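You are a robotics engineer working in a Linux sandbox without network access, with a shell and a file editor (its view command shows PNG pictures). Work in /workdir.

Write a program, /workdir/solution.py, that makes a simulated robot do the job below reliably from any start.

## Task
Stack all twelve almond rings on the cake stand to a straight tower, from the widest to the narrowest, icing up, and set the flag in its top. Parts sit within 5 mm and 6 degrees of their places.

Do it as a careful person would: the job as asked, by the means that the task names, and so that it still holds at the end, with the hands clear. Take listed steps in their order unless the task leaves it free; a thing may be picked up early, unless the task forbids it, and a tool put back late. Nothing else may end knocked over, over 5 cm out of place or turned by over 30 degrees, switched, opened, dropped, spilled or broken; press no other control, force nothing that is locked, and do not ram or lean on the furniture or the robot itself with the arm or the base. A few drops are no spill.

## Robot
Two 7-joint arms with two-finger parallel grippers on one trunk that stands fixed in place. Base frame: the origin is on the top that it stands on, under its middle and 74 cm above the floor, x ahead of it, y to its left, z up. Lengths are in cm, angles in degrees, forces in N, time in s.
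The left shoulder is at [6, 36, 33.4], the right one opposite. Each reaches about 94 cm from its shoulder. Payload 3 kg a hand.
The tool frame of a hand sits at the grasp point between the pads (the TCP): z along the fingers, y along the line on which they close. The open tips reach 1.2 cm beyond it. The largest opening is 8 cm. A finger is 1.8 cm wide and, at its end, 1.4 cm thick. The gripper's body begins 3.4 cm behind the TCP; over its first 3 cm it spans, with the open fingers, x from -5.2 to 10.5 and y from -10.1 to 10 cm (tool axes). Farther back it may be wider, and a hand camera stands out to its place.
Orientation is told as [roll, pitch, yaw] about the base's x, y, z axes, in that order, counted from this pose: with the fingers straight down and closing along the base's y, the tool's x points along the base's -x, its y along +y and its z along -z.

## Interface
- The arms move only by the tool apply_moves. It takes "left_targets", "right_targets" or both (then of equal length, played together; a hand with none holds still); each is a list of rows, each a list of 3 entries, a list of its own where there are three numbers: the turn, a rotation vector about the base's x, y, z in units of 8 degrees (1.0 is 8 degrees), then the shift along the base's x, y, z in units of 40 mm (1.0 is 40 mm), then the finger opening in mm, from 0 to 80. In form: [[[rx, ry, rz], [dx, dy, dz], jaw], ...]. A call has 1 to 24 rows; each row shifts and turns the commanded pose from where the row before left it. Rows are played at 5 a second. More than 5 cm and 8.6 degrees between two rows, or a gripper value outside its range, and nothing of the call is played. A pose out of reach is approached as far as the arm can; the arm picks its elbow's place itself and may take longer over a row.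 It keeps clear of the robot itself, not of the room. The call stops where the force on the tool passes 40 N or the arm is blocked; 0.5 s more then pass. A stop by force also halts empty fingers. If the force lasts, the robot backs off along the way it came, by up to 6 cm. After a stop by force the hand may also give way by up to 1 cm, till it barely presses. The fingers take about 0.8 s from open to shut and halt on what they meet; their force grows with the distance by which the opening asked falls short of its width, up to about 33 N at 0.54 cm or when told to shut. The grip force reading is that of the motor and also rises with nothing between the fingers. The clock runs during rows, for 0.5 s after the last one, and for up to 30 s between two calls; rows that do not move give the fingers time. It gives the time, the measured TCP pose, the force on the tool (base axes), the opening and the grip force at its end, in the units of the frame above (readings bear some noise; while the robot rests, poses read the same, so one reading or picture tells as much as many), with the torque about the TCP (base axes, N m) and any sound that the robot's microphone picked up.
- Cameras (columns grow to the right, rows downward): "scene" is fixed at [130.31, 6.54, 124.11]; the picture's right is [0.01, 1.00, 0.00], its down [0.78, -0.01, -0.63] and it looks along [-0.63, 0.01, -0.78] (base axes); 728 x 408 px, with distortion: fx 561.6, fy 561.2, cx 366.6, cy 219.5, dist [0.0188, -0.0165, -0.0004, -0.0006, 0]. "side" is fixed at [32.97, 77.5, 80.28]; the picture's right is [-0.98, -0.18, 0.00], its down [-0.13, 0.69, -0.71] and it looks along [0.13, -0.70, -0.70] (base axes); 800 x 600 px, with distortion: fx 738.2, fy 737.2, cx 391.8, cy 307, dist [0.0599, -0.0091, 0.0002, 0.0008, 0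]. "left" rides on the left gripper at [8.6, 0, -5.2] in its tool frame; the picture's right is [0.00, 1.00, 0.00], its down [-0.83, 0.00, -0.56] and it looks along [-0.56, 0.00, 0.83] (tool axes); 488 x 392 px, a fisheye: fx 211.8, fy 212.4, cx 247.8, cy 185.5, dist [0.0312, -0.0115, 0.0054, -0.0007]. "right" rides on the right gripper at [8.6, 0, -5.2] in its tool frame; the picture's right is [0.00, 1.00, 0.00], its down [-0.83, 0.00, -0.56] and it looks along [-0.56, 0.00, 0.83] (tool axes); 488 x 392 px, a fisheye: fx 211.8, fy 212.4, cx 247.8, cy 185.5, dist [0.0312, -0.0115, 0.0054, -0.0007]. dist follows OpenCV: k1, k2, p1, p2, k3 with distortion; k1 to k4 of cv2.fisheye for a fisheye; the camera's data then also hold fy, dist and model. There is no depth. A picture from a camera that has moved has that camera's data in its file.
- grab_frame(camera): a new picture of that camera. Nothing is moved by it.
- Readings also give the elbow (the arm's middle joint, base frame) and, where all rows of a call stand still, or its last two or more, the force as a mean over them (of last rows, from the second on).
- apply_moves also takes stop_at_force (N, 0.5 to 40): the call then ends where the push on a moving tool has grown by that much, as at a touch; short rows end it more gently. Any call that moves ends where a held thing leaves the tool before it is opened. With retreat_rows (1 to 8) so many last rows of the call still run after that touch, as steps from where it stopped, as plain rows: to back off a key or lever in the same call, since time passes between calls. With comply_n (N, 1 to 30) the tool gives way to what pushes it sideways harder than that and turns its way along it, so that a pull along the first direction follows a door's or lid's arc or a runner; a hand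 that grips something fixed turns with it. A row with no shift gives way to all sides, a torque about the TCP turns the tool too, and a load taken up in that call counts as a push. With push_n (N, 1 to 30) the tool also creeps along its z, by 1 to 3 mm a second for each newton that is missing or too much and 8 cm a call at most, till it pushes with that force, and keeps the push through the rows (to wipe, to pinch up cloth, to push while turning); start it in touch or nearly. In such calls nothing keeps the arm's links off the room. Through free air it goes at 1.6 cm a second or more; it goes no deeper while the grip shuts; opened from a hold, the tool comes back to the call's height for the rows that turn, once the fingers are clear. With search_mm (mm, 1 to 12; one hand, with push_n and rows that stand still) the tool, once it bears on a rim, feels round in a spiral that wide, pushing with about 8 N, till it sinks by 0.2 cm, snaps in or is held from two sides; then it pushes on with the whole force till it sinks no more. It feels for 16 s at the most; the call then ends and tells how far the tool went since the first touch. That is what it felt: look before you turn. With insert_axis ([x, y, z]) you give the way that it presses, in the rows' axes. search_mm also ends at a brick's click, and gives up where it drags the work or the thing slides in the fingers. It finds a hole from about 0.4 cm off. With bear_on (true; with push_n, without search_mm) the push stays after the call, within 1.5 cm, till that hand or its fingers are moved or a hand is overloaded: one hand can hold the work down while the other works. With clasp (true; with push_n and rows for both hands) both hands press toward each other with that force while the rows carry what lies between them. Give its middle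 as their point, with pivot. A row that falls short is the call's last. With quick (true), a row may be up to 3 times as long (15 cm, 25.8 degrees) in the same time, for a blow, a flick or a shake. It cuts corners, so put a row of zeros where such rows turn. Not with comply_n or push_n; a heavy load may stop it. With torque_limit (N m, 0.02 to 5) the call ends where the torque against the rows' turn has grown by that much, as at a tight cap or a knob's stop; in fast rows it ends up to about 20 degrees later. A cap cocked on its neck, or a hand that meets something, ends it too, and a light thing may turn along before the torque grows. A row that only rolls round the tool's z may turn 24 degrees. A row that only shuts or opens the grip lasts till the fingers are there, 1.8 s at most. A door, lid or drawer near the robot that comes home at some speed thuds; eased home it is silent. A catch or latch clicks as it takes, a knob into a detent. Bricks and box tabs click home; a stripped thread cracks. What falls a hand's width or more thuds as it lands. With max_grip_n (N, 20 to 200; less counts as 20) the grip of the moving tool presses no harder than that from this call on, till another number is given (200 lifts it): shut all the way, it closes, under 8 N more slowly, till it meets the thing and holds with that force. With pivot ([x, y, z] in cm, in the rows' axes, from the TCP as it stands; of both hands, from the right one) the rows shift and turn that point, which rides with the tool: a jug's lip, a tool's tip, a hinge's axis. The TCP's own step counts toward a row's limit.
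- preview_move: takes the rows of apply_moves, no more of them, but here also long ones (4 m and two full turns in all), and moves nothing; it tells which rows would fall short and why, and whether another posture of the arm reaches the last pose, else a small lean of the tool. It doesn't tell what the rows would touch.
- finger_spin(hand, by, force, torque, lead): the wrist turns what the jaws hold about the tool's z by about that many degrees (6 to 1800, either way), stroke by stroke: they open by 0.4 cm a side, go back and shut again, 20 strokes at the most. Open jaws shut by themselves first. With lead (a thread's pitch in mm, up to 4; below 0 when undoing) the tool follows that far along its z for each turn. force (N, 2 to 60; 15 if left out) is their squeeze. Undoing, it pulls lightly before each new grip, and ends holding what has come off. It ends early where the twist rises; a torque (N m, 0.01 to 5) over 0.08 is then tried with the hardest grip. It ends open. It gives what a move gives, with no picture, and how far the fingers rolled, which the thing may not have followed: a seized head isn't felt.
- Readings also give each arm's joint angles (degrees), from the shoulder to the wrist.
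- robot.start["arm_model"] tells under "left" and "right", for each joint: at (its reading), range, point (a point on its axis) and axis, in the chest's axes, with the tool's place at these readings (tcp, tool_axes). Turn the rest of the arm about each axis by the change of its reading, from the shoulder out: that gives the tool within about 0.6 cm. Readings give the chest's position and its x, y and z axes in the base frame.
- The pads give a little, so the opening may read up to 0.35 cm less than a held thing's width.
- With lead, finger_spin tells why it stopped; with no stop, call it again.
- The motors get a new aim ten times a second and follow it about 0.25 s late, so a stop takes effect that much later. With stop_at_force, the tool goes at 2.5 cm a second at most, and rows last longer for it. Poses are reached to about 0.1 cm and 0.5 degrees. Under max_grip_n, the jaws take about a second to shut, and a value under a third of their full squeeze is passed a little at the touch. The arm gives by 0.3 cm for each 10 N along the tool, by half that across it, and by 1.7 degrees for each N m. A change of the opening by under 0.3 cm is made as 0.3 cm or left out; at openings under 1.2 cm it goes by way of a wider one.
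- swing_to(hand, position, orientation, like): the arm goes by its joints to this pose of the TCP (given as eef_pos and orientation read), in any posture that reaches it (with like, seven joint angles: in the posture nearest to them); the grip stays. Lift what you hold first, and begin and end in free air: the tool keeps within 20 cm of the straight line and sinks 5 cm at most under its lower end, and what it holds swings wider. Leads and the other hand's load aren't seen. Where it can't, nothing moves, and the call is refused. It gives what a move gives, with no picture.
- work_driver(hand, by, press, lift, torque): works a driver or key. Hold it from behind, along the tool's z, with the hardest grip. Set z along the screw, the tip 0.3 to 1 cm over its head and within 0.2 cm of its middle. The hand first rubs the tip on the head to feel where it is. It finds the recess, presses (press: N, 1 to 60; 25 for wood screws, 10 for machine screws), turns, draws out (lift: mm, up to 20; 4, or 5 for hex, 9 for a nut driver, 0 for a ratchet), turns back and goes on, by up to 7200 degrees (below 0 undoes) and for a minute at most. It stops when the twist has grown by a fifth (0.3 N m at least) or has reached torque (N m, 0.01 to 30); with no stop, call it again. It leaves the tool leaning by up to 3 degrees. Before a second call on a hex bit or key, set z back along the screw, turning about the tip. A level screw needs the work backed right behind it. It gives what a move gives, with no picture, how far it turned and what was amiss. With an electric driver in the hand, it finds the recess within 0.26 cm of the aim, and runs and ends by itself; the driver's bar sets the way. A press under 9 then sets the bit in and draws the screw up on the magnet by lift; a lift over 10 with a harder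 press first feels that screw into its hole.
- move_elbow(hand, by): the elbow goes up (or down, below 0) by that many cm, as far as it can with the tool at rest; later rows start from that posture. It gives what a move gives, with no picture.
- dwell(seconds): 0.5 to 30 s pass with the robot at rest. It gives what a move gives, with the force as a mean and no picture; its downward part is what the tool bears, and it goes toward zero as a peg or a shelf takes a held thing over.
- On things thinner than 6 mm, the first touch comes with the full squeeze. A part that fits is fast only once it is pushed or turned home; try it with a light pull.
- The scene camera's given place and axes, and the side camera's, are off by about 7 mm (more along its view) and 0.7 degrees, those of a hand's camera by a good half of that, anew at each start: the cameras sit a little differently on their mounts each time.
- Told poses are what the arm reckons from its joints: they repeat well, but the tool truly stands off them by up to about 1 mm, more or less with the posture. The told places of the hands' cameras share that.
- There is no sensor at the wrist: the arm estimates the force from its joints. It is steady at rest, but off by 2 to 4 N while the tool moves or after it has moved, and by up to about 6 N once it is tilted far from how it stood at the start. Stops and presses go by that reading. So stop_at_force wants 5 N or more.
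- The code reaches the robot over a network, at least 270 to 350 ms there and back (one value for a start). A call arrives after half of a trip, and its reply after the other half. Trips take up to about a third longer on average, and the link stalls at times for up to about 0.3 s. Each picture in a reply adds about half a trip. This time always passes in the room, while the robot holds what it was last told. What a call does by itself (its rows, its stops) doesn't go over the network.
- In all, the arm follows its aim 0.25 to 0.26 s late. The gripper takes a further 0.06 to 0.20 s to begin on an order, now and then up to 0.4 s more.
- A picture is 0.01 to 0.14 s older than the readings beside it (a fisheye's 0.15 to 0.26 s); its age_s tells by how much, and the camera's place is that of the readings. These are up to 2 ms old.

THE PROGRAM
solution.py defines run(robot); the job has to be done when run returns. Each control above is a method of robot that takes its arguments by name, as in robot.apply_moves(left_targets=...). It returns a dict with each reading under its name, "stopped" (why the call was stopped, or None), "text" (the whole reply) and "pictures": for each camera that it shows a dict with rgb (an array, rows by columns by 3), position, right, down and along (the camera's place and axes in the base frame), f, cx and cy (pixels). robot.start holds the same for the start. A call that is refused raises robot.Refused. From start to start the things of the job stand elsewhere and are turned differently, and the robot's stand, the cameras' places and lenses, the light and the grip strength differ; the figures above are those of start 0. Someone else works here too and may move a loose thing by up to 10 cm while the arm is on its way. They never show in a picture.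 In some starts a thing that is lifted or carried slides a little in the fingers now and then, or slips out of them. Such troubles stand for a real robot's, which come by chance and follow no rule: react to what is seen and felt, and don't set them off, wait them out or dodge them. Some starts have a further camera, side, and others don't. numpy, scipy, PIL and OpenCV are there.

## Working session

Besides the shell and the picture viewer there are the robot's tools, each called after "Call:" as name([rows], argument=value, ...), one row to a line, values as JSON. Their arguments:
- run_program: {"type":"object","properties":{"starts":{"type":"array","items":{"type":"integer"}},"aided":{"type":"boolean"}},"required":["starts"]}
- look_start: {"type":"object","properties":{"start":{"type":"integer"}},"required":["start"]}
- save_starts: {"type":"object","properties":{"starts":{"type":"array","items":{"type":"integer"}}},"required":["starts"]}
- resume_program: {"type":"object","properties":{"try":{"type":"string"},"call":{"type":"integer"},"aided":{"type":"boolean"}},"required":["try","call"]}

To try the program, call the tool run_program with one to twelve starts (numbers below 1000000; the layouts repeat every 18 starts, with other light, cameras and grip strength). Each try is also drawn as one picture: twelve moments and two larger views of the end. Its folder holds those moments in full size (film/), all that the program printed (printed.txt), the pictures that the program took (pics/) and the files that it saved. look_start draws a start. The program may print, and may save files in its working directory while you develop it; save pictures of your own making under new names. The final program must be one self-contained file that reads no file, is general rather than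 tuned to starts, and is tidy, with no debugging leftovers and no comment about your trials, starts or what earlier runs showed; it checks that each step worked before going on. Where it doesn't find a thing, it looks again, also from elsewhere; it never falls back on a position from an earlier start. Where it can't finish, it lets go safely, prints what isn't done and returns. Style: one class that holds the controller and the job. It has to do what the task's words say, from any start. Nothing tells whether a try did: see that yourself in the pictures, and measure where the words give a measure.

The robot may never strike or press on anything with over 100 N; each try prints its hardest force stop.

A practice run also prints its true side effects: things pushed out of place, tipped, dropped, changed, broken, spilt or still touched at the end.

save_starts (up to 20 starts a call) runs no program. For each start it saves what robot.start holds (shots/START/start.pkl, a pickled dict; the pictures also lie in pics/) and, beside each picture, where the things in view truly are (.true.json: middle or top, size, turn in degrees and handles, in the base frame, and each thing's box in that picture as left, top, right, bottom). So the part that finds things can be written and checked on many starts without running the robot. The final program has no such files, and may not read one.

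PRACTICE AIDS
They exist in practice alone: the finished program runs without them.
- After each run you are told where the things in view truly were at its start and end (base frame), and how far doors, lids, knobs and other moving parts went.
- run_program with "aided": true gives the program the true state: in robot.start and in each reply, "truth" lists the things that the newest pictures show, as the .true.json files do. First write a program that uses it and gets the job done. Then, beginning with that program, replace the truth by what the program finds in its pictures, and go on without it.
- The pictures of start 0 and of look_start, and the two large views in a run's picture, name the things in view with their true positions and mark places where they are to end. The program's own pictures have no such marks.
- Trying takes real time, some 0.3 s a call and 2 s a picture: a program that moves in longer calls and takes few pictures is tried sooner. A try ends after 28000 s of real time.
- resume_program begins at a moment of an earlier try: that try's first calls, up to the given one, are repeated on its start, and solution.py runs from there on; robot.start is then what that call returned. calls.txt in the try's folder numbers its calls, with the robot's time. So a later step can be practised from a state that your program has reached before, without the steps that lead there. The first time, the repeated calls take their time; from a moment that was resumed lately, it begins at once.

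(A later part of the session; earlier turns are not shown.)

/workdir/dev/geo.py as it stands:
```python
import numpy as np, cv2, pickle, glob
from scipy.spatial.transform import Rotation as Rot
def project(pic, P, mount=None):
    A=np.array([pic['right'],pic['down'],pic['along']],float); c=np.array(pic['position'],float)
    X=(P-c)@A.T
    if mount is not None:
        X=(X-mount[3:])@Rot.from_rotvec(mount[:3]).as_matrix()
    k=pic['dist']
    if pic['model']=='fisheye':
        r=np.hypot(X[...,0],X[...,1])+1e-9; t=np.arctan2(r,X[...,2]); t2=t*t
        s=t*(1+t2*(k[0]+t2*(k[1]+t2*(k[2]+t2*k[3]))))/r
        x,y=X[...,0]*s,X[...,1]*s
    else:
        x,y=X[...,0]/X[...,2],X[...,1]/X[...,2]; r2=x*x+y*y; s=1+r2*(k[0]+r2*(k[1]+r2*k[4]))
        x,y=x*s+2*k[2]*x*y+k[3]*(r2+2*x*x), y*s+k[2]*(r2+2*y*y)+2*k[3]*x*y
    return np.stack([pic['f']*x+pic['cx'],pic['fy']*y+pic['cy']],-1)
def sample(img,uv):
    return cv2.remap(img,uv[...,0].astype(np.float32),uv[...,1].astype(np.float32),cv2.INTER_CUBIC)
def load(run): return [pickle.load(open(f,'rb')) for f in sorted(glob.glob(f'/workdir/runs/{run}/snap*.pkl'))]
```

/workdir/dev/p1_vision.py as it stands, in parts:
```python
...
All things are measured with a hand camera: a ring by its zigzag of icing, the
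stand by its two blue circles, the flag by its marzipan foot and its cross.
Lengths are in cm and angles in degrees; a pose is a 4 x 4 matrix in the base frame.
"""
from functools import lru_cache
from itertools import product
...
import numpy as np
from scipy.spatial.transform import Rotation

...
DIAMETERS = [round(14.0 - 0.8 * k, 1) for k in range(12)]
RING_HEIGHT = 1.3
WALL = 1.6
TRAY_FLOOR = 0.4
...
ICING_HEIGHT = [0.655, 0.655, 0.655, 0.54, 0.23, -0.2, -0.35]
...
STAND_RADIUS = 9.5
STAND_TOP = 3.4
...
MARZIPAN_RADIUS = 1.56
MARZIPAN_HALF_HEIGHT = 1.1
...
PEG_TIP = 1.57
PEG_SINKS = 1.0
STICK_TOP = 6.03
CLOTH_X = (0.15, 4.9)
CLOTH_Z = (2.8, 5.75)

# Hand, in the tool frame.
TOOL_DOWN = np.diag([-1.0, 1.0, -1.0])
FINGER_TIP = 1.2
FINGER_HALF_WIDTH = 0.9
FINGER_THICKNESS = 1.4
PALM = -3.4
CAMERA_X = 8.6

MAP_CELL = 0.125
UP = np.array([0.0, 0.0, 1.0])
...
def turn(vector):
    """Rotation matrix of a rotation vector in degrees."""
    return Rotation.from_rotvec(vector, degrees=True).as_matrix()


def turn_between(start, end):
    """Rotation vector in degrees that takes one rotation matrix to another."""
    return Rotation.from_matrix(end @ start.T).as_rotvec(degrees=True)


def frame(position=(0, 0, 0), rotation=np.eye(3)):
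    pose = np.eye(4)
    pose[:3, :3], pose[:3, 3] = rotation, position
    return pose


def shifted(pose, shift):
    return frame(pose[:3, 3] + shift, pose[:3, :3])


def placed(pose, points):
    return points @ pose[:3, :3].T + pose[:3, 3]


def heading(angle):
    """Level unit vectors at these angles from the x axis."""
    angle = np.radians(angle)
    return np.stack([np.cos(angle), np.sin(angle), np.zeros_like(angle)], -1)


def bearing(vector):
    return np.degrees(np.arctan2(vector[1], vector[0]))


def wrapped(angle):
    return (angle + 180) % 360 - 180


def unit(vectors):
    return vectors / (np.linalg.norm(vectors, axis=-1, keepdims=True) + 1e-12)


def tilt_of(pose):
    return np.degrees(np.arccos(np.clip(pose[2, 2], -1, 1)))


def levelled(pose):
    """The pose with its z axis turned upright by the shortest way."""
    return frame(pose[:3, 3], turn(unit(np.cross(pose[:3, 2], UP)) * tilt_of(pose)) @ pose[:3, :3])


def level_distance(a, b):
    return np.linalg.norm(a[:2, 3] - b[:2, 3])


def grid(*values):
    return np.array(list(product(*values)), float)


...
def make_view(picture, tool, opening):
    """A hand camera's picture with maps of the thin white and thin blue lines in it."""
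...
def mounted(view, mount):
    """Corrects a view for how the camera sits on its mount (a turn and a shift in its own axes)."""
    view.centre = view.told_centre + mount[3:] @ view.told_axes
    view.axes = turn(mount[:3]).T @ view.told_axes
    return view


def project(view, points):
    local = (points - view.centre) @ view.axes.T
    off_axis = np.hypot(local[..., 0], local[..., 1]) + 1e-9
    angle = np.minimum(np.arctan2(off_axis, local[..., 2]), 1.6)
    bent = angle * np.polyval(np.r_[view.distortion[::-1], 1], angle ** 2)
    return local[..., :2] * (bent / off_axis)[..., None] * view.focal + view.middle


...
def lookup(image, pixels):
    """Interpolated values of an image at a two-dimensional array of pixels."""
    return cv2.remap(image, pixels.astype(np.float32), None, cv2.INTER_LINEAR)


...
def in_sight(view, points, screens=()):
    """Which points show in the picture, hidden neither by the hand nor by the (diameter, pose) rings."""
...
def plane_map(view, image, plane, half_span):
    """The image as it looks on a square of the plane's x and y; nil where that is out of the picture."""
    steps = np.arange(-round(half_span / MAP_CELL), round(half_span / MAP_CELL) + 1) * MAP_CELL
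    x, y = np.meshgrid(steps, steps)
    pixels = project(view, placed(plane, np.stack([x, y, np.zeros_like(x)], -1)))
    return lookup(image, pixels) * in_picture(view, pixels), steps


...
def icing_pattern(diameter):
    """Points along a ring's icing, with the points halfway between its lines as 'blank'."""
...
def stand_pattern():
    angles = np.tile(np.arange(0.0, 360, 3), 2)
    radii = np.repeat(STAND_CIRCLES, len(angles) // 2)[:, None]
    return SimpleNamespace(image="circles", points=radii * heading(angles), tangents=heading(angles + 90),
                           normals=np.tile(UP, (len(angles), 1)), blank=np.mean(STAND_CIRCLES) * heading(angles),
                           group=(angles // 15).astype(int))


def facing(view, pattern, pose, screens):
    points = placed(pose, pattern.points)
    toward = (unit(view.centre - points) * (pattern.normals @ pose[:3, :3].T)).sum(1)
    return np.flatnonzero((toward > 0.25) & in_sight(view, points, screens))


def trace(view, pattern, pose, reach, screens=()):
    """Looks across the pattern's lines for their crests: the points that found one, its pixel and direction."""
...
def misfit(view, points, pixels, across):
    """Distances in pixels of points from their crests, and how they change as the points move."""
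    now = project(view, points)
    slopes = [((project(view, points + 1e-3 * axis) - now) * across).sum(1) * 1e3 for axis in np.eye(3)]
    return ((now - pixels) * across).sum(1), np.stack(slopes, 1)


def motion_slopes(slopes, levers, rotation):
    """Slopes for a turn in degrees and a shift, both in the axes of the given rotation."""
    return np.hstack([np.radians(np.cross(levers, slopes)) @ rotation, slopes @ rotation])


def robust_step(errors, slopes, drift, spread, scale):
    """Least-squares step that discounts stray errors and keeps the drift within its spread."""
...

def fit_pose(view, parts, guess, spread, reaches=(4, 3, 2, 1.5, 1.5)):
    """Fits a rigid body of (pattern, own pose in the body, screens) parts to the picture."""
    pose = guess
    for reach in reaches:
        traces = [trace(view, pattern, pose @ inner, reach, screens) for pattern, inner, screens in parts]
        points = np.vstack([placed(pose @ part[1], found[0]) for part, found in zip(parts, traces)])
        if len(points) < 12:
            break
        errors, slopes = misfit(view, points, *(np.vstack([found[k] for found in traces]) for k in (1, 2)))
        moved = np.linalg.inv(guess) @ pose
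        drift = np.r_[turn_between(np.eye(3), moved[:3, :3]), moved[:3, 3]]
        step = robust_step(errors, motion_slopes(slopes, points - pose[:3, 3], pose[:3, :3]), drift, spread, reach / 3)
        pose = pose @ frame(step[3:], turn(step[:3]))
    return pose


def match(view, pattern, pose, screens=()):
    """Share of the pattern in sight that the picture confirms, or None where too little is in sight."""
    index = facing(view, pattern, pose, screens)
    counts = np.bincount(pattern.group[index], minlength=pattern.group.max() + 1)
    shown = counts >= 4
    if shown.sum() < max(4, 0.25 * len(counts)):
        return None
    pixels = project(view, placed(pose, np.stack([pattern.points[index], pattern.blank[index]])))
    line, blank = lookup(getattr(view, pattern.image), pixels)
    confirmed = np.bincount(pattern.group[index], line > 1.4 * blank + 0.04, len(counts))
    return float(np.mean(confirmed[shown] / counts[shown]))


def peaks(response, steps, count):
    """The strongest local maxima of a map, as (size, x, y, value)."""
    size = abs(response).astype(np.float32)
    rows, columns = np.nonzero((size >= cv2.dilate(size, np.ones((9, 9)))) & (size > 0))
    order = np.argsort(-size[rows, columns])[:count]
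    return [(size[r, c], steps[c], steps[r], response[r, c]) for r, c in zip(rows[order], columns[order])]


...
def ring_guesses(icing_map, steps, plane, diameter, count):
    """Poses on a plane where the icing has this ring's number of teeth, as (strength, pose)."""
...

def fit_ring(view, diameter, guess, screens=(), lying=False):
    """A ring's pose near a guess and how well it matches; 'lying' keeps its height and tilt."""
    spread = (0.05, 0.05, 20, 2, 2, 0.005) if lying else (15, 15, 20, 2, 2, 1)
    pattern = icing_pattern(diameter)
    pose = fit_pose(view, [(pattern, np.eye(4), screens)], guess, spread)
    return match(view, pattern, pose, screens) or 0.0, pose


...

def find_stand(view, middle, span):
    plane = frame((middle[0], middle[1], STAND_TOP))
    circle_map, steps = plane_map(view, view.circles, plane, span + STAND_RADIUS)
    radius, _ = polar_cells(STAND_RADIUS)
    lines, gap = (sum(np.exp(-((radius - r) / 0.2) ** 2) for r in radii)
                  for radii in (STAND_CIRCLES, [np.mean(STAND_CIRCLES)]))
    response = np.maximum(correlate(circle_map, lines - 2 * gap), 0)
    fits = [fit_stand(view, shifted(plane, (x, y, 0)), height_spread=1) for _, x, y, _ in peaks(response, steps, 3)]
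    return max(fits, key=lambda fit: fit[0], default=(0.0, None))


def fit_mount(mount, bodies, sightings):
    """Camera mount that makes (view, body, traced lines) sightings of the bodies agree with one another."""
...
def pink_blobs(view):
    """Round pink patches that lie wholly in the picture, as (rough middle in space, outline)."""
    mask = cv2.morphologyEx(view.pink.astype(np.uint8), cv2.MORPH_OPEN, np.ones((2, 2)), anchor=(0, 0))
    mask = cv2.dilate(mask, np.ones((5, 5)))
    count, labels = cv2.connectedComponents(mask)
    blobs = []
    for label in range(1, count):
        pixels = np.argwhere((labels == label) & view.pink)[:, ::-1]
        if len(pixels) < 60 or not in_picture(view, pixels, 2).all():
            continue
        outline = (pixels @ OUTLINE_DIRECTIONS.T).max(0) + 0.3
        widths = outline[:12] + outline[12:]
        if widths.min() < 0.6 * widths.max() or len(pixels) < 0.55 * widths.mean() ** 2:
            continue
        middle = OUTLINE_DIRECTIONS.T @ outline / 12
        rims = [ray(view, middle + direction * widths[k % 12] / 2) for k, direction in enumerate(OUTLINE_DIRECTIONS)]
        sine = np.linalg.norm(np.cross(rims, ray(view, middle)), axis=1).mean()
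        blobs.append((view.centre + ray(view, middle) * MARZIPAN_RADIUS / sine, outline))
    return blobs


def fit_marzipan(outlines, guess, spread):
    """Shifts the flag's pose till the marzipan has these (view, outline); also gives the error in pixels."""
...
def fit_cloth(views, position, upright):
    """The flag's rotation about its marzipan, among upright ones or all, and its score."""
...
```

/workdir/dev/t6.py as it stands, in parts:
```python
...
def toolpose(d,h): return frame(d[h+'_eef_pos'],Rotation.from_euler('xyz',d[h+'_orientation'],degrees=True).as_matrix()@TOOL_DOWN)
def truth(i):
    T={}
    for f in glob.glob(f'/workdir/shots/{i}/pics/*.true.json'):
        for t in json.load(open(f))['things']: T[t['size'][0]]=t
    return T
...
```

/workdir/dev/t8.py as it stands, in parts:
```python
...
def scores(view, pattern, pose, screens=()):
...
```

```bash
cd /workdir/dev; python3 - <<'E'
import pickle,numpy as np
np.set_printoptions(precision=2,suppress=True,linewidth=160)
R0,W0=pickle.load(open('/workdir/my/rw.pkl','rb'))
W0=W0[W0[:,1]>3]; R0=R0[R0[:,1]<1.2]
for lo,far in ((0.8,60),(0.8,36),(0.7,36)):
  R=R0[(R0[:,10]>=lo)&(R0[:,11]<far)]; W=W0[(W0[:,10]>=lo)&(W0[:,11]<far)]
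  print(lo,far,len(R),len(W))
  for k,n in enumerate('m a b c e d'.split()):
    print(n,'right pct',np.percentile(R[:,4+k],[1,5,10,25,50]),'wrong',np.percentile(W[:,4+k],[50,90,99,99.7,100]), 'right above max wrong %.2f %.2f'%((R[:,4+k]>W[:,4+k].max()).mean(),(R[:,4+k]>np.percentile(W[:,4+k],99)).mean()))
W=W0[W0[:,10]>=.8];R=R0[R0[:,10]>=.8]
print(W[np.argsort(-W[:,5])[:15]]); print(R[np.argsort(R[:,5])[:15]])
E
```

```text
0.8 60 252 2202
m right pct [0.25 0.44 0.52 0.68 0.84] wrong [0.4  0.59 0.74 0.76 0.81] right above max wrong 0.53 0.65
a right pct [0.68 0.81 0.86 0.92 0.96] wrong [0.64 0.8  0.86 0.88 0.91] right above max wrong 0.75 0.89
b right pct [0.12 0.24 0.33 0.43 0.61] wrong [0.25 0.46 0.58 0.61 0.64] right above max wrong 0.46 0.55
c right pct [0.35 0.7  0.84 1.   1.  ] wrong [0.56 0.78 0.89 0.9  1.  ] right above max wrong 0.00 0.86
e right pct [0.52 0.64 0.72 0.8  0.87] wrong [0.5  0.67 0.77 0.79 0.83] right above max wrong 0.65 0.81
d right pct [0.05 0.08 0.1  0.13 0.19] wrong [0.07 0.15 0.22 0.24 0.26] right above max wrong 0.33 0.45
0.8 36 179 1281
m right pct [0.5  0.65 0.69 0.8  0.92] wrong [0.46 0.65 0.75 0.78 0.81] right above max wrong 0.72 0.83
a right pct [0.8  0.87 0.9  0.94 0.97] wrong [0.68 0.81 0.87 0.89 0.91] right above max wrong 0.84 0.96
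b right pct [0.31 0.37 0.44 0.56 0.72] wrong [0.33 0.51 0.6  0.62 0.64] right above max wrong 0.62 0.67
c right pct [0.78 0.86 0.94 1.   1.  ] wrong [0.64 0.81 0.9  0.9  1.  ] right above max wrong 0.00 0.93
e right pct [0.7  0.76 0.8  0.85 0.9 ] wrong [0.56 0.71 0.78 0.8  0.83] right above max wrong 0.84 0.92
d right pct [0.1  0.12 0.14 0.17 0.25] wrong [0.1  0.17 0.22 0.25 0.26] right above max wrong 0.46 0.60
0.7 36 185 1320
m right pct [0.51 0.64 0.69 0.8  0.91] wrong [0.46 0.65 0.75 0.78 0.81] right above max wrong 0.72 0.83
a right pct [0.81 0.87 0.9  0.94 0.97] wrong [0.69 0.81 0.87 0.89 0.91] right above max wrong 0.83 0.95
b right pct [0.31 0.37 0.43 0.56 0.72] wrong [0.33 0.51 0.6  0.62 0.64] right above max wrong 0.61 0.67
c right pct [0.78 0.86 0.94 1.   1.  ] wrong [0.64 0.81 0.9  0.9  1.  ] right above max wrong 0.00 0.92
e right pct [0.71 0.76 0.8  0.85 0.9 ] wrong [0.56 0.71 0.78 0.8  0.83] right above max wrong 0.84 0.91
d right pct [0.11 0.12 0.14 0.17 0.24] wrong [0.1  0.17 0.22 0.25 0.26] right above max wrong 0.44 0.60
[[ 5.2  45.57  1.72  4.77  0.79  0.91  0.55  1.    0.82  0.19  1.   23.1 ]
 [ 5.2  44.79  1.5  10.11  0.72  0.9   0.41  0.89  0.77  0.15  1.   27.64]
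 [ 5.2  45.24  1.37  7.92  0.73  0.9   0.44  0.89  0.76  0.15  1.   28.01]
 [10.   59.42  1.51  3.35  0.75  0.89  0.48  0.88  0.76  0.17  1.   31.86]
 [ 6.   44.34 -0.3   7.3   0.74  0.89  0.45  0.9   0.77  0.22  1.   26.89]
 [ 5.2  44.87  1.69  5.61  0.81  0.88  0.53  0.89  0.77  0.19  1.   23.16]
 [ 6.   45.72  0.22  6.6   0.7   0.88  0.43  0.9   0.78  0.18  1.   29.35]
 [ 5.2  43.09  1.74  5.24  0.63  0.88  0.3   0.89  0.76  0.13  1.   32.38]
 [ 5.2  44.91  1.94  8.69  0.73  0.88  0.46  0.78  0.74  0.15  1.   28.05]
 [10.   60.38  1.42  2.24  0.75  0.88  0.53  0.82  0.74  0.22  1.   23.01]
 [ 5.2   4.32  0.99 17.03  0.54  0.88  0.44  0.89  0.57  0.14  1.   22.17]
 [ 6.8  71.74  1.56  4.01  0.77  0.87  0.43  0.83  0.79  0.14  1.   27.13]
 [ 5.2  44.83  1.74 15.22  0.78  0.87  0.58  0.89  0.74  0.2   1.   19.15]
 [ 6.8  71.43  2.3   6.4   0.52  0.87  0.31  0.83  0.74  0.09  1.   31.75]
 [ 6.8  72.29  1.76  6.67  0.74  0.87  0.52  0.83  0.73  0.15  1.   19.42]]
[[13.2   0.53  1.48  3.62  0.24  0.47  0.06  0.36  0.3   0.04  1.   44.31]
 [ 8.4   0.86  1.93  8.73  0.36  0.64  0.21  0.64  0.56  0.04  1.   43.48]
 [13.2   0.54  1.3   3.44  0.25  0.65  0.12  0.23  0.48  0.05  1.   38.89]
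 [ 6.8   0.97  1.67  4.73  0.23  0.71  0.1   0.33  0.56  0.05  1.   52.03]
 [ 9.2   0.8   1.14  2.62  0.51  0.71  0.31  0.77  0.61  0.09  0.81 35.16]
 [10.8   1.15  0.6   1.44  0.44  0.71  0.36  0.72  0.49  0.11  1.   19.79]
 [10.8   0.83  1.36  2.7   0.32  0.75  0.18  0.67  0.59  0.05  1.   55.5 ]
 [ 5.2   0.24  1.31  3.61  0.2   0.76  0.12  0.33  0.64  0.08  1.   49.66]
 [13.2   1.04  1.25  1.05  0.47  0.77  0.21  0.55  0.66  0.06  0.91 42.24]
 [ 6.8   0.81  1.29  2.41  0.36  0.8   0.21  0.58  0.66  0.07  1.   44.7 ]
 [ 5.2   0.9   1.54  4.31  0.34  0.8   0.15  0.56  0.69  0.08  1.   46.3 ]
 [11.6   1.16  1.86  0.2   0.47  0.81  0.35  0.85  0.64  0.07  1.   45.91]
 [ 5.2   0.52  0.93  7.42  0.52  0.81  0.24  0.67  0.71  0.1   1.   41.13]
 [13.2   0.44  1.11  1.15  0.6   0.82  0.29  0.77  0.74  0.11  1.   42.42]
 [13.2   0.72  1.48  2.08  0.27  0.82  0.18  0.5   0.63  0.06  1.   52.27]]
```

```bash
cd /workdir/dev; cat > t9.py <<'E'
exec(open('t8.py').read().split('R=[];W=[]')[0])
out=[]
for v,T in V:
    plane=frame((*v.tool[:2,3],1.7)); m,st=plane_map(v,v.icing,plane,36); C=[]
    for D in DIAMETERS:
        for sz,p in ring_guesses(m,st,plane,D,3):
            _,p=fit_ring(v,D,p); sc=scores(v,icing_pattern(D),p)
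            if sc is None: continue
            C.append([D,np.linalg.norm(p[:2,3]-T[D]['centre'][:2]),*p[:3,3],tilt_of(p),sz]+sc)
    out.append(np.array(C))
pickle.dump(out,open('/workdir/my/rw2.pkl','wb'))
E
python3 t9.py; cat > t10.py <<'E'
import pickle,numpy as np
np.set_printoptions(precision=2,suppress=True,linewidth=160)
O=pickle.load(open('/workdir/my/rw2.pkl','rb'))
names='sz m a b c e d'.split()
def clash(a,b):
    d=np.linalg.norm(a[2:4]-b[2:4]); R,r=max(a[0],b[0])/2,min(a[0],b[0])/2
    return a[0]==b[0] or not (d>R+r-0.8 or d+r<R-1.6+0.8)
for k,n in enumerate(names):
  for thr in (0.7,0.8,0.85):
    good=bad=0;B=[]
    for C in O:
        if not len(C): continue
        C=C[(C[:,9]>thr*0+0)&(C[:,8]>thr)&(C[:,13]>=0.75)&(C[:,14]<45)]
        acc=[]
        for c in C[np.argsort(-C[:,6+k])]:
            if not any(clash(c,a) for a in acc): acc.append(c)
        good+=sum(a[1]<2 for a in acc); bad+=sum(a[1]>=2 for a in acc); B+=[a for a in acc if a[1]>=2]
    print(n,thr,good,bad)
    if n=='a' and thr==0.8: print(np.array(B))
E
python3 t10.py
```

```text
sz 0.7 271 13
sz 0.8 268 5
sz 0.85 256 3
m 0.7 271 13
m 0.8 268 5
m 0.85 256 3
a 0.7 271 13
a 0.8 268 5
[[ 10.8    2.04  70.07  28.98   2.14   0.96   0.07   0.58   0.91   0.41   0.89   0.71   0.1    1.    39.91]
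 [  5.2    4.31  64.25  20.95   0.99  17.03   0.05   0.54   0.88   0.44   0.89   0.57   0.14   1.    22.17]
 [  6.    60.16  59.14  37.59   0.32   3.23   0.06   0.66   0.81   0.57   0.88   0.75   0.21   0.8   20.58]
 [  5.2   43.52  32.81 -14.9    2.1   14.55   0.03   0.55   0.87   0.26   0.78   0.73   0.08   1.    44.8 ]
 [ 11.6   43.78  32.08 -14.63   1.96   4.01   0.04   0.62   0.82   0.43   0.8    0.71   0.09   1.    44.78]]
a 0.85 256 3
b 0.7 271 13
b 0.8 268 5
b 0.85 256 3
c 0.7 271 13
c 0.8 267 6
c 0.85 256 3
e 0.7 271 13
e 0.8 268 5
e 0.85 256 3
d 0.7 271 13
d 0.8 268 5
d 0.85 256 3
```

```bash
cd /workdir/dev; cat > t11.py <<'E'
from p1_vision import *
from t6 import toolpose, truth
from geo import load
import pickle
d=pickle.load(open('/workdir/shots/0/start.pkl','rb')); m=d['arm_model']['right']; print(m['range'],m['axis'][6])
S=load('003_start0'); M=np.array([-0.08,-0.24,0.11,-0.341,-0.052,-0.378]); ims=[]
V=[mounted(make_view(s['pic'],toolpose(s['read'],'left'),s['read']['left_width']),M) for s in (S[0],S[4],S[10],S[21])]
for i in (3,7,9,14):
    d=pickle.load(open(f'/workdir/shots/{i}/start.pkl','rb')); V.append(make_view(d['pictures']['left'],toolpose(d,'left'),8))
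for v in V:
    plane=frame((*v.tool[:2,3],0.9)); r,st=plane_map(v,v.red,plane,15)
    paper=cv2.morphologyEx(r,cv2.MORPH_CLOSE,np.ones((17,17)))
    ratio=r/(paper+1)
    im=np.dstack([r,r,r]).clip(0,255).astype(np.uint8); im2=im.copy(); im2[ratio<0.55]=(0,255,255); im2[ratio<0.4]=(0,0,255)
    ims.append(np.vstack([im,im2]))
cv2.imwrite('/workdir/my/rim.png',np.hstack(ims))
E
python3 t11.py
```

```text
[[-164.0, 164.0], [-99.0, 99.0], [-164.0, 164.0], [6.0, 174.0], [-164.0, 164.0], [-33.0, 179.0], [-209.0, 119.0]] [0.0004, -0.0004, -1.0]
```

View /workdir/my/rim.png

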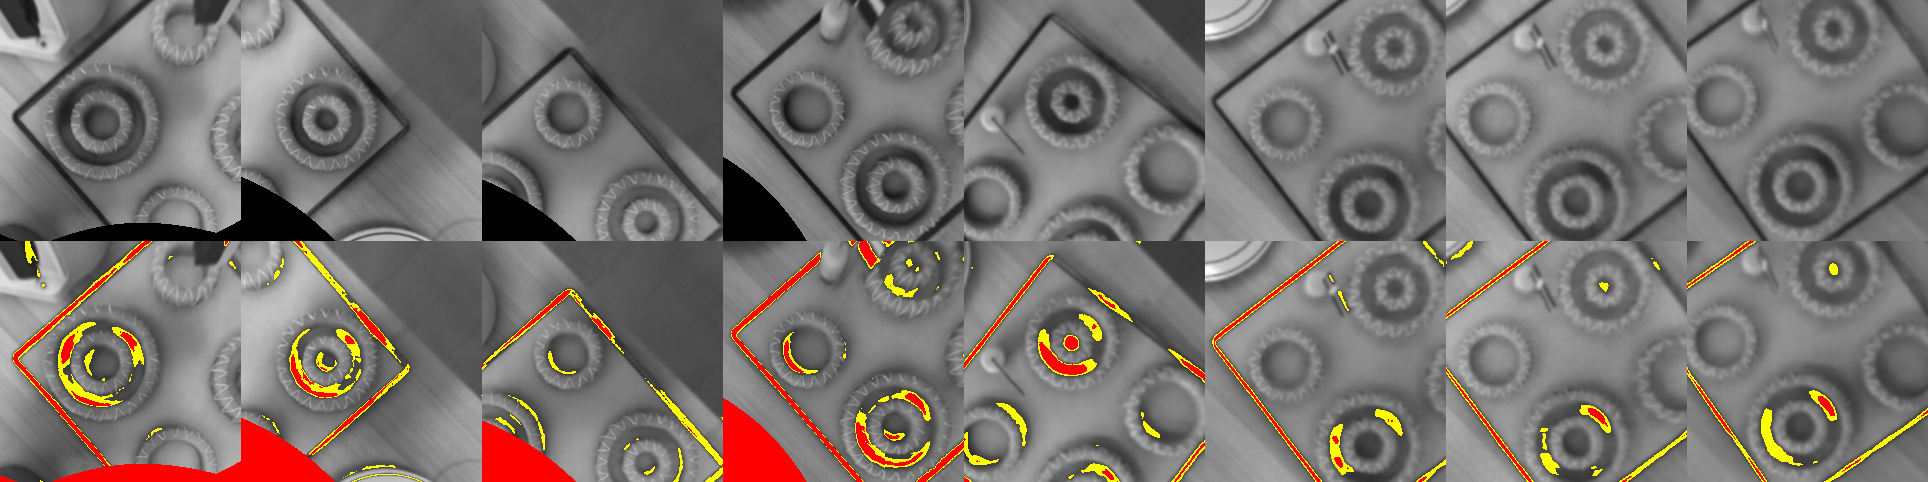

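```bash
cd /workdir/dev; python3 - <<'E'
s=open('p1_vision.py').read()
a=s.index('def match(view'); b=s.index('def peaks(')
s=s[:a]+'''def match(view, pattern, pose, screens=(), least_shown=0.2):
    """How evenly the pattern's lines stand out, from -1 to 1; nil where too little of it is in sight."""
    index = facing(view, pattern, pose, screens)
    counts = np.bincount(pattern.group[index], minlength=pattern.group.max() + 1)
    shown = counts >= 4
    if shown.sum() < max(3, least_shown * len(counts)):
        return 0.0
    pixels = project(view, placed(pose, np.stack([pattern.points[index], pattern.blank[index]])))
    line, blank = lookup(getattr(view, pattern.image), pixels)
    contrast = np.bincount(pattern.group[index], line - blank, len(counts))[shown] / counts[shown]
    return float(contrast.mean() / np.sqrt(np.mean(contrast ** 2) + 0.02 ** 2))


'''+s[b:]
a=s.index('def fit_ring('); b=s.index('def find_stand(')
s=s[:a]+'''def fit_ring(view, diameter, guess, screens=(), least_shown=0.2):
    """How well a ring matches near a guess, and its pose."""
    pattern = icing_pattern(diameter)
    pose = fit_pose(view, pattern, guess, (15, 15, 20, 2, 2, 1), screens)
    return match(view, pattern, pose, screens, least_shown), pose


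def find_ring(view, diameter, around, span, screens=(), least_shown=0.2):
    """Searches for a ring within a span of each of the given poses, in their planes."""
    guesses = []
    for pose in around:
        plane = pose @ frame(UP * ICING_HEIGHT[0])
        guesses += ring_guesses(*plane_map(view, view.icing, plane, diameter / 2 + span), plane, diameter, 2)
    guesses.sort(key=lambda guess: -guess[0])
    fits = [fit_ring(view, diameter, pose, screens, least_shown) for _, pose in guesses[:2 + len(around) // 4]]
    return max(fits, key=lambda fit: fit[0], default=(0.0, None))


def fit_stand(view, guess, screens=(), height_spread=0.005):
    pose = fit_pose(view, stand_pattern(), guess, (0.001, 0.001, 0.001, 2, 2, height_spread), screens)
    return match(view, stand_pattern(), pose, screens), pose


'''+s[b:]
a=s.index('def fit_pose('); b=s.index('def match(')
s=s[:a]+'''def fit_pose(view, pattern, guess, spread, screens=()):
    """Moves a pose till the pattern's lines lie on their crests in the picture."""
    pose = guess
    for reach in (4, 3, 2, 1.5, 1.5):
        local, pixels, across = trace(view, pattern, pose, reach, screens)
        if len(local) < 12:
            break
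        points = placed(pose, local)
        errors, slopes = misfit(view, points, pixels, across)
        moved = np.linalg.inv(guess) @ pose
        drift = np.r_[turn_between(np.eye(3), moved[:3, :3]), moved[:3, 3]]
        step = robust_step(errors, motion_slopes(slopes, points - pose[:3, 3], pose[:3, :3]), drift, spread, reach / 3)
        pose = pose @ frame(step[3:], turn(step[:3]))
    return pose


'''+s[b:]
s=s.replace("mask = cv2.dilate(mask, np.ones((5, 5)))","mask = cv2.dilate(mask, np.ones((11, 11)))")
open('p1_vision.py','w').write(s)
E
cat > p2_job.py <<'E'


# ---------------------------------------------------------------- the hand and the room it needs

def hand_rotation(yaw, lean=0.0, roll=0.0):
    """Fingers down at this yaw; a lean above nil lifts the camera's side, a roll tips the hand sideways."""
    return turn(UP * yaw) @ turn((roll, lean, 0.0)) @ TOOL_DOWN


def hand_angles(rotation):
    """The yaw, lean and roll of a hand's rotation."""
    upright = levelled(frame(rotation=rotation @ TOOL_DOWN))[:3, :3]
    roll, lean, _ = turn_between(np.eye(3), upright.T @ rotation @ TOOL_DOWN)
    return np.array([bearing(upright[:, 0]), lean, roll])


def finger_points(opening):
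    faces = opening / 2 + np.array([0.0, FINGER_THICKNESS])
    tips = grid((-FINGER_HALF_WIDTH, 0, FINGER_HALF_WIDTH), np.r_[faces, -faces], [FINGER_TIP])
    return np.vstack([tips, grid((-1.2, 1.2), (-opening / 2 - 2.9, opening / 2 + 2.9), [-0.6])])


@lru_cache(None)
def body_points():
    """Points on the underside of the palm, the camera and the wrist."""
    palm = grid(np.arange(-4.5, 3.1, 1.5), np.linspace(-10, 10, 14), [PALM])
    camera = grid(np.arange(4.5, 10.6, 1.5), (-1.5, 0, 1.5), [PALM])
    return np.vstack([palm, camera, 8 * heading(np.arange(0.0, 360, 15)) - 13 * UP])


def ring_points(diameter):
    return diameter / 2 * heading(np.arange(0.0, 360, 15)) - RING_HEIGHT / 2 * UP


def flag_points():
    foot = MARZIPAN_RADIUS * heading(np.arange(0.0, 360, 45)) - MARZIPAN_HALF_HEIGHT * UP
    cloth = grid(np.linspace(0, CLOTH_X[1], 7), [0], CLOTH_Z)
    return np.vstack([foot, cloth, np.linspace(-PEG_TIP, STICK_TOP, 9)[:, None] * UP])


def ring_obstacle(diameter, pose):
    """An obstacle is an upright tube: x, y, the radius and half the thickness of its wall, and its top."""
    top = pose[2, 3] + RING_HEIGHT / 2 + diameter / 2 * np.sin(np.radians(max(0, tilt_of(pose) - 3)))
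    return pose[0, 3], pose[1, 3], (diameter - WALL) / 2, WALL / 2, top


def gaps(poses, points, obstacles):
    """How far each point of a body lies beside each obstacle and above it, in each of the body's poses."""
    world = np.einsum("nij,pj->npi", poses[:, :3, :3], points) + poses[:, None, :3, 3]
    radius = np.hypot(world[..., :1] - obstacles[:, 0], world[..., 1:2] - obstacles[:, 1])
    return abs(radius - obstacles[:, 2]) - obstacles[:, 3], world[..., 2:] - obstacles[:, 4]


def clearance(poses, points, obstacles):
    return np.maximum(*gaps(poses, points, obstacles)).min((1, 2))


def tightness(room, least, ample):
    """A cost that is nil for ample room and grows to 1 at the least room; less is ruled out."""
    return np.where(room < least, np.inf, np.clip((ample - room) / (ample - least), 0, 1) ** 2)


def held_width(diameter):
    """The opening at which the pads touch a ring: round its outside if it is small, else across its wall."""
    return diameter - 0.1 if diameter <= WIDEST_HELD_OUTSIDE else 1.53 + 0.4 / (diameter / 2 - WALL)


def ring_grips(diameter):
    """Ways to take a ring: tool poses in its frame, and (opening, cost) choices for going down on it."""
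    poses = []
    for yaw, lean in product(np.arange(0.0, 360, 10), (0, 14, 28)):
        rotation = hand_rotation(yaw, lean)
        height = TIP_ROOM - RING_HEIGHT / 2 - (finger_points(0) @ rotation[2]).min(initial=0, where=np.arange(16) < 12)
        radii = [0] if diameter <= WIDEST_HELD_OUTSIDE else np.array([-1, 1]) * (diameter - WALL - 0.08) / 2
        poses += [frame(heading(yaw + 90) * radius + UP * height, rotation) for radius in radii]
    width = held_width(diameter)
    return np.array(poses), [(min(8.0, width + (1.3 if width > 3 else 0.8)), 0.0), (width + 0.17, 3.0)]


def flag_grips():
    """Ways to take the flag by its stick, as tool poses in its frame."""
    return np.array([frame(UP * 4.2, hand_rotation(yaw, lean)) for yaw in (0, 180) for lean in (0, 14)])


def rim_risk(view, poses, opening, diameter, ring):
    """From 0 to 1, how likely the fingers outside a ring are to land on the dark rim of its tray."""
    faces = opening / 2 + np.arange(0.3, 2.2, 0.3)
    points = np.einsum("nij,pj->npi", poses[:, :3, :3], grid((-1.2, 0, 1.2), np.r_[faces, -faces], [0.9]))
    points += poses[:, None, :3, 3]
    outside = np.linalg.norm(points[..., :2] - ring[:2, 3], axis=-1) > diameter / 2 + 0.6
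    seen = in_sight(view, points.reshape(-1, 3), [(diameter, ring)]).reshape(outside.shape) & outside
    if not seen.any():
        return np.zeros(len(poses))
    brightness = lookup(view.red, project(view, points))
    darkest = np.where(seen, brightness / np.percentile(brightness[seen], 75), 1).min(1)
    unseen = 1 - seen.sum(1) / np.maximum(outside.sum(1), 1)
    return np.maximum(np.clip((0.65 - darkest) / 0.25, 0, 1), 0.4 * unseen)


def clash(first, second):
    """Whether two (diameter, pose) sightings of rings rule each other out."""
    (small, inner), (large, outer) = sorted((first, second), key=lambda ring: ring[0])
    apart = level_distance(inner, outer)
    clear = apart > (small + large) / 2 - 0.8 or apart + small / 2 < large / 2 - WALL + 0.8
    return small == large or not clear


# ---------------------------------------------------------------- the job

class Setback(Exception):
    """A step didn't work; the job goes on from what is seen next."""


class CakeBuilder:
    """Controls the arm that works, keeps track of where the things are, and does the job."""

    def __init__(self, robot):
        self.robot = robot
        self.reading = robot.start
        self.side = None
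        self.opening = 8.0
        self.mounts = {side: np.zeros(6) for side in SIDES}
        self.view = None
        self.stand = None
        self.tower = []
        self.loose = {}
        self.last_seen = {}
        self.flag = None
        self.flag_is_set = False
        self.snags = []
        self.load = None

    # ------------------------------------------------------------ arm

    def tool(self):
        rotation = Rotation.from_euler("xyz", self.reading[f"{self.side}_orientation"], degrees=True)
        return frame(self.reading[f"{self.side}_eef_pos"], rotation.as_matrix() @ TOOL_DOWN)

    def shoulder(self, side=None):
        return np.array(self.robot.start["arm_model"][side or self.side]["point"][0]) * (1, 1, 0)

    def easy_yaw(self, position):
        """The yaw at which the wrist is amid its range, with the hand at this position."""
        arm = self.robot.start["arm_model"][self.side]
        return bearing(position - self.shoulder()) + np.sign(arm["axis"][6][2]) * np.mean(arm["range"][6])

    def twist(self, pose):
        return wrapped(hand_angles(pose[:3, :3])[0] - self.easy_yaw(pose[:3, 3]))

    def strain(self, poses):
        """A cost for tool poses that twist the wrist far or lean the hand."""
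        return np.array([(self.twist(pose) / 100) ** 4 + (180 - tilt_of(pose)) / 7 for pose in poses])

    def rows(self, poses, pace=np.inf, turn_pace=np.inf):
        rows, last = [], self.tool()
        for pose in poses:
            shift, rotation = pose[:3, 3] - last[:3, 3], turn_between(last[:3, :3], pose[:3, :3])
            count = int(max(np.linalg.norm(shift) / pace, np.linalg.norm(rotation) / turn_pace)) + 1
            rows += count * [([list(rotation / count / 8), list(shift / count / 4), 10 * self.opening], pose)]
            last = pose
        return [row for row, _ in rows]

    def play(self, rows, **options):
        self.reading = self.robot.apply_moves(**{f"{self.side}_targets": rows}, **options)
        return self.reading["stopped"]

    def still(self, count):
        return count * [[[0, 0, 0], [0, 0, 0], 10 * self.opening]]

    def move(self, *poses, pace=3.5, **options):
        """Moves the tool through the poses in straight lines, and checks that it got there."""
        rows = self.rows(poses, pace, 8.0) + self.still(1)
        while rows:
            batch, rows = rows[:24], rows[24:]
            expected = self.tool()[:3, 3] + 4 * np.sum([row[1] for row in batch], 0)
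            stopped = self.play(batch, **options)
            if stopped or np.linalg.norm(self.tool()[:3, 3] - expected) > 0.7:
                raise Setback(f"the move was cut short ({stopped or 'out of reach'})")

    def rise(self, height, pace=3.5):
        self.move(shifted(self.tool(), UP * height), pace=pace)

    def set_fingers(self, opening, wait=3):
        self.opening = float(np.clip(opening, 0, 8))
        self.play(self.still(wait), max_grip_n=20)
        return self.reading[f"{self.side}_width"], self.reading[f"{self.side}_finger_force"]

    def obstacles(self, without=None):
        rings = self.tower + [(diameter, pose) for diameter, (_, pose) in self.loose.items()]
        tubes = [(0, 0, 0, 1000, 0), *self.snags, *(ring_obstacle(*ring) for ring in rings if ring[0] != without)]
        if self.stand is not None:
            tubes.append((*self.stand[:2, 3], 0, STAND_RADIUS, STAND_TOP))
        if self.flag is not None and without != FLAG:
            tubes += [(x, y, 0, 0.5, z + 0.2) for x, y, z in placed(self.flag.pose, flag_points())]
            tubes.append((*self.flag.pose[:2, 3], 0, MARZIPAN_RADIUS, self.flag.pose[2, 3] + MARZIPAN_HALF_HEIGHT))
            if self.flag.cloth_score < CLOTH_SEEN:
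                tubes.append((*self.flag.pose[:2, 3], 0, CLOTH_X[1], self.flag.pose[2, 3] + STICK_TOP))
        return np.array(tubes, float)

    def route(self, goal):
        """Poses from here to the goal that keep the hand and its load above all things on the way."""
        start = self.tool()
        first, last = (np.r_[self.twist(pose), hand_angles(pose[:3, :3])[1:]] for pose in (start, goal))
        count = int(max(level_distance(start, goal) / 2.8, np.linalg.norm(last - first) / 6)) + 2
        poses = []
        for share in np.linspace(0, 1, count):
            position = start[:3, 3] + share * (goal[:3, 3] - start[:3, 3])
            twist, lean, roll = first + share * (last - first)
            poses.append(frame(position, hand_rotation(twist + self.easy_yaw(position), lean, roll)))
        poses = np.array(poses)
        points = [body_points(), finger_points(self.opening)]
        if self.load:
            points.append(placed(self.load.pose, self.load.points))
            poses[:, 2, 3] = min(start[2, 3], goal[2, 3])
        beside, above = gaps(poses, np.vstack(points), self.obstacles())
        heights = poses[:, 2, 3] + np.where(beside < SIDE_ROOM, HEAD_ROOM - above, 0).max((1, 2)).clip(0)
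        heights = np.r_[start[2, 3], maximum_filter1d(heights, 3), goal[2, 3]]
        heights = np.minimum(np.maximum.accumulate(heights[1:-1]), np.maximum.accumulate(heights[-2:0:-1])[::-1])
        poses[:, 2, 3] = heights
        if start[2, 3] > heights[0]:
            poses[0] = start
        return [*poses, goal]

    def in_reach(self, goal, *beyond):
        route = self.route(goal)
        rows = self.rows([*route[:-1:len(route) // 16 + 1], goal, *beyond])
        return "every row is in reach" in self.robot.preview_move(**{f"{self.side}_targets": rows})["text"]

    def travel(self, goal):
        self.move(*self.route(goal))

    def first_in_reach(self, costs, stations):
        """The index of the cheapest choice whose poses, as stations(index) gives them, the arm can reach."""
        for index in np.argsort(costs)[:160]:
            if np.isfinite(costs[index]) and self.in_reach(*stations(index)):
                return index
        raise Setback("no clear pose is in reach")

    def take_arm(self, side):
        """Parks the other arm high up on its own side, out of the way."""
        if side == self.side:
            return
        self.side = SIDES[1 - SIDES.index(side)]
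        self.opening = self.reading[f"{self.side}_width"]
        outward = 15 * np.sign(self.shoulder()[1])
        self.travel(frame(self.shoulder() + 65 * heading(outward) + 35 * UP, hand_rotation(outward)))
        self.side = side
        self.opening = 2.4

    # ------------------------------------------------------------ looking

    def look(self):
        picture = self.robot.grab_frame(camera=self.side)["pictures"][self.side]
        self.view = mounted(make_view(picture, self.tool(), self.reading[f"{self.side}_width"]), self.mounts[self.side])
        return self.view

    def look_down_at(self, point, height, twists=(0, -50, 50, -100, 100)):
        """Takes a picture from above a point, or from as near to there as the arm gets."""
        inward = unit((self.shoulder() + (30, 0, 0) - point) * (1, 1, 0))
        poses = []
        for offset, twist in product((0, 7, 14), twists):
            camera = np.r_[point[:2], height] + offset * inward
            rotation = hand_rotation(self.easy_yaw(camera) + twist, 20)
            poses.append(frame(camera - rotation @ CAMERA, rotation))
        poses = np.array(poses)
        costs = np.arange(len(poses)) + tightness(self.hand_room(poses), 1.5, 2)
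        self.travel(poses[self.first_in_reach(costs, lambda index: [poses[index]])])
        return self.look()

    def hand_room(self, poses):
        return clearance(poses, np.vstack([body_points(), finger_points(self.opening)]), self.obstacles())

    def note_rings(self, view, span):
        """Updates the loose rings from a picture; each spot goes to the size that matches it best."""
        def rated(diameter, score, pose):
            return score - np.linalg.norm(pose[:3, 3] - view.centre) / 400, diameter, pose

        plane = frame((*view.tool[:2, 3], TRAY_FLOOR + RING_HEIGHT))
        icing_map, steps = plane_map(view, view.icing, plane, span)
        sightings = []
        for diameter in DIAMETERS[len(self.tower):]:
            guesses = [pose for _, pose in ring_guesses(icing_map, steps, plane, diameter, 3)]
            if diameter in self.loose:
                rating, pose = self.loose[diameter]
                near = np.linalg.norm(pose[:3, 3] - view.centre) < 32
                if near and in_sight(view, placed(pose, ring_points(diameter) + UP), self.tower).all():
                    guesses.append(pose)
                else:
                    sightings.append((rating, diameter, pose))
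            fits = [fit_ring(view, diameter, pose, self.tower, least_shown=0.75) for pose in guesses]
            sightings += [rated(diameter, *fit) for fit in fits if fit[0] > RING_SEEN]
        self.loose = {}
        for rating, diameter, pose in sorted(sightings, key=lambda sighting: -sighting[0]):
            if not any(clash((diameter, pose), (other, place)) for other, (_, place) in self.loose.items()):
                self.loose[diameter] = rating, pose
                self.last_seen[diameter] = pose[:3, 3]

    def note_flag(self, view):
        """Updates the flag from a picture that shows its marzipan at about the height of the trays."""
        for middle, outline in pink_blobs(view):
            distance = np.linalg.norm(middle - view.centre)
            if abs(middle[2] - FLAG_HEIGHT) > 0.15 * distance or distance > 45:
                continue
            pose, error = fit_marzipan([(view, outline)], frame((*middle[:2], FLAG_HEIGHT)), (9, 9, 0.01))
            rotation, score = fit_cloth([view], pose[:3, 3], upright=True)
            moved = self.flag is None or level_distance(pose, self.flag.pose) > 1.5
            if error < 2.5 and (moved or score > min(self.flag.cloth_score, 2 * CLOTH_SEEN)):
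                self.flag = SimpleNamespace(pose=frame(pose[:3, 3], rotation), cloth_score=score)
                self.last_seen[FLAG] = pose[:3, 3]

    def note_all(self, view, span=34):
        self.note_rings(view, span)
        self.note_flag(view)
        if self.stand is None:
            score, pose = find_stand(view, view.tool[:3, 3], span)
            if score > STAND_SEEN:
                self.stand = frame((*pose[:2, 3], STAND_TOP))

    def search(self, found, near):
        """Looks over the table, spot by spot outward from a point, till found() holds."""
        spots = np.vstack([np.zeros((1, 3)), 22 * heading(np.arange(45.0, 360, 90)),
                           26 * heading(np.arange(0.0, 360, 90)), 44 * heading(np.arange(0.0, 360, 30))]) + near
        for spot in spots[spots[:, 0] > 10]:
            if found():
                return
            with suppress(Setback):
                self.note_all(self.look_down_at(spot, 30 + RING_HEIGHT * max(0, len(self.tower) - 8)))
        if not found():
            raise Setback("the search found nothing")

    def nearer_arm(self):
        """The arm from which the farthest of the things seen so far is nearest."""
        places = list(self.last_seen.values()) + ([] if self.stand is None else [self.stand[:3, 3]])
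        return min(SIDES, key=lambda side: max((np.linalg.norm(place - self.shoulder(side)) for place in places), default=0))

    def survey(self):
        """Finds the stand, the rings and the flag, and takes the arm that reaches them best."""
        for self.side in SIDES:
            self.note_all(self.look())
        self.side = None
        self.take_arm(self.nearer_arm())
        self.search(lambda: self.stand is not None, (40, 0, 0))
        with suppress(Setback):
            self.search(lambda: len(self.loose) == len(DIAMETERS) and self.flag, self.stand[:3, 3])
        self.take_arm(self.nearer_arm())

    def calibrate(self):
        """Finds how the camera sits on its mount, from looks at the stand out of several directions."""
        sightings, stand = [], self.stand
        for twist, lean, roll, aside in ((80, 0, 0, 0), (45, 34, 0, 5), (20, 15, 20, -5),
                                         (-20, 15, -20, 5), (-60, 34, 0, -5), (-100, 5, 0, 0)):
            rotation = hand_rotation(self.easy_yaw(stand[:3, 3]) + twist, lean, roll)
            pose = frame(stand[:3, 3] + rotation @ (-19 * CAMERA_AXIS - CAMERA + (0, aside, 0)), rotation)
            if self.hand_room(pose[None])[0] > 2 and self.in_reach(pose):
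                self.travel(pose)
                score, seen = find_stand(self.look(), stand[:3, 3], 3)
                if score > STAND_SEEN:
                    sightings.append((self.view, 0, trace(self.view, stand_pattern(), seen, 2)))
        if len(sightings) < 4:
            self.stand = None
            raise Setback("the stand wasn't seen often enough to check the camera")
        mount, (stand,), error = fit_mount(np.zeros(6), [stand], sightings)
        print(f"camera mount {mount.round(2)}, residual {error:.2f} px")
        if error > 0.6:
            self.stand = None
            raise Setback("the looks at the stand don't agree")
        self.mounts[self.side], self.stand = mount, frame((*stand[:2, 3], STAND_TOP))

    def follow_stand(self, view):
        """Checks the stand's place in a picture, and takes the tower along if it has been moved."""
        screens = self.tower + self.load_screens()
        score, pose = fit_stand(view, self.stand, screens)
        if score < STAND_SEEN:
            score, pose = find_stand(view, self.stand[:3, 3], 12)
        if score < STAND_SEEN:
            raise Setback("the stand isn't to be seen")
        shift = (pose[:3, 3] - self.stand[:3, 3]) * (1, 1, 0)
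        print("   stand", round(score, 2), shift.round(2))
        if np.linalg.norm(shift) > 0.2:
            self.stand = shifted(self.stand, shift)
            self.tower = [(diameter, shifted(pose, shift)) for diameter, pose in self.tower]

    def load_screens(self):
        return [(self.load.name, self.tool() @ self.load.pose)] if self.load and self.load.name != FLAG else []

    # ------------------------------------------------------------ rings

    def plan_grip(self, diameter, ring):
        """The tool pose and the opening with which a ring is best taken where it lies."""
        grips, choices = ring_grips(diameter)
        poses = (levelled(ring) if tilt_of(ring) < 3 else ring) @ grips
        obstacles = self.obstacles(without=diameter)
        turning = np.array([abs(self.twist(pose) - self.twist(self.tool())) for pose in poses]) / 90
        common = self.strain(poses) + turning + 8 * tightness(clearance(poses, body_points(), obstacles), 0.5, 3)
        costs = np.array([common + cost + 3 * tightness(clearance(poses, finger_points(opening), obstacles), 0, 0.5)
                          + 8 * rim_risk(self.view, poses, opening, diameter, ring) for opening, cost in choices])
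        index = self.first_in_reach(costs.min(0), lambda index: [backed(poses[index], OVERLOOK), poses[index]])
        return poses[index], choices[costs[:, index].argmin()][0]

    def approach_ring(self, diameter):
        """Brings the open fingers to just above a ring, looking on the way; gives its pose and the grip's."""
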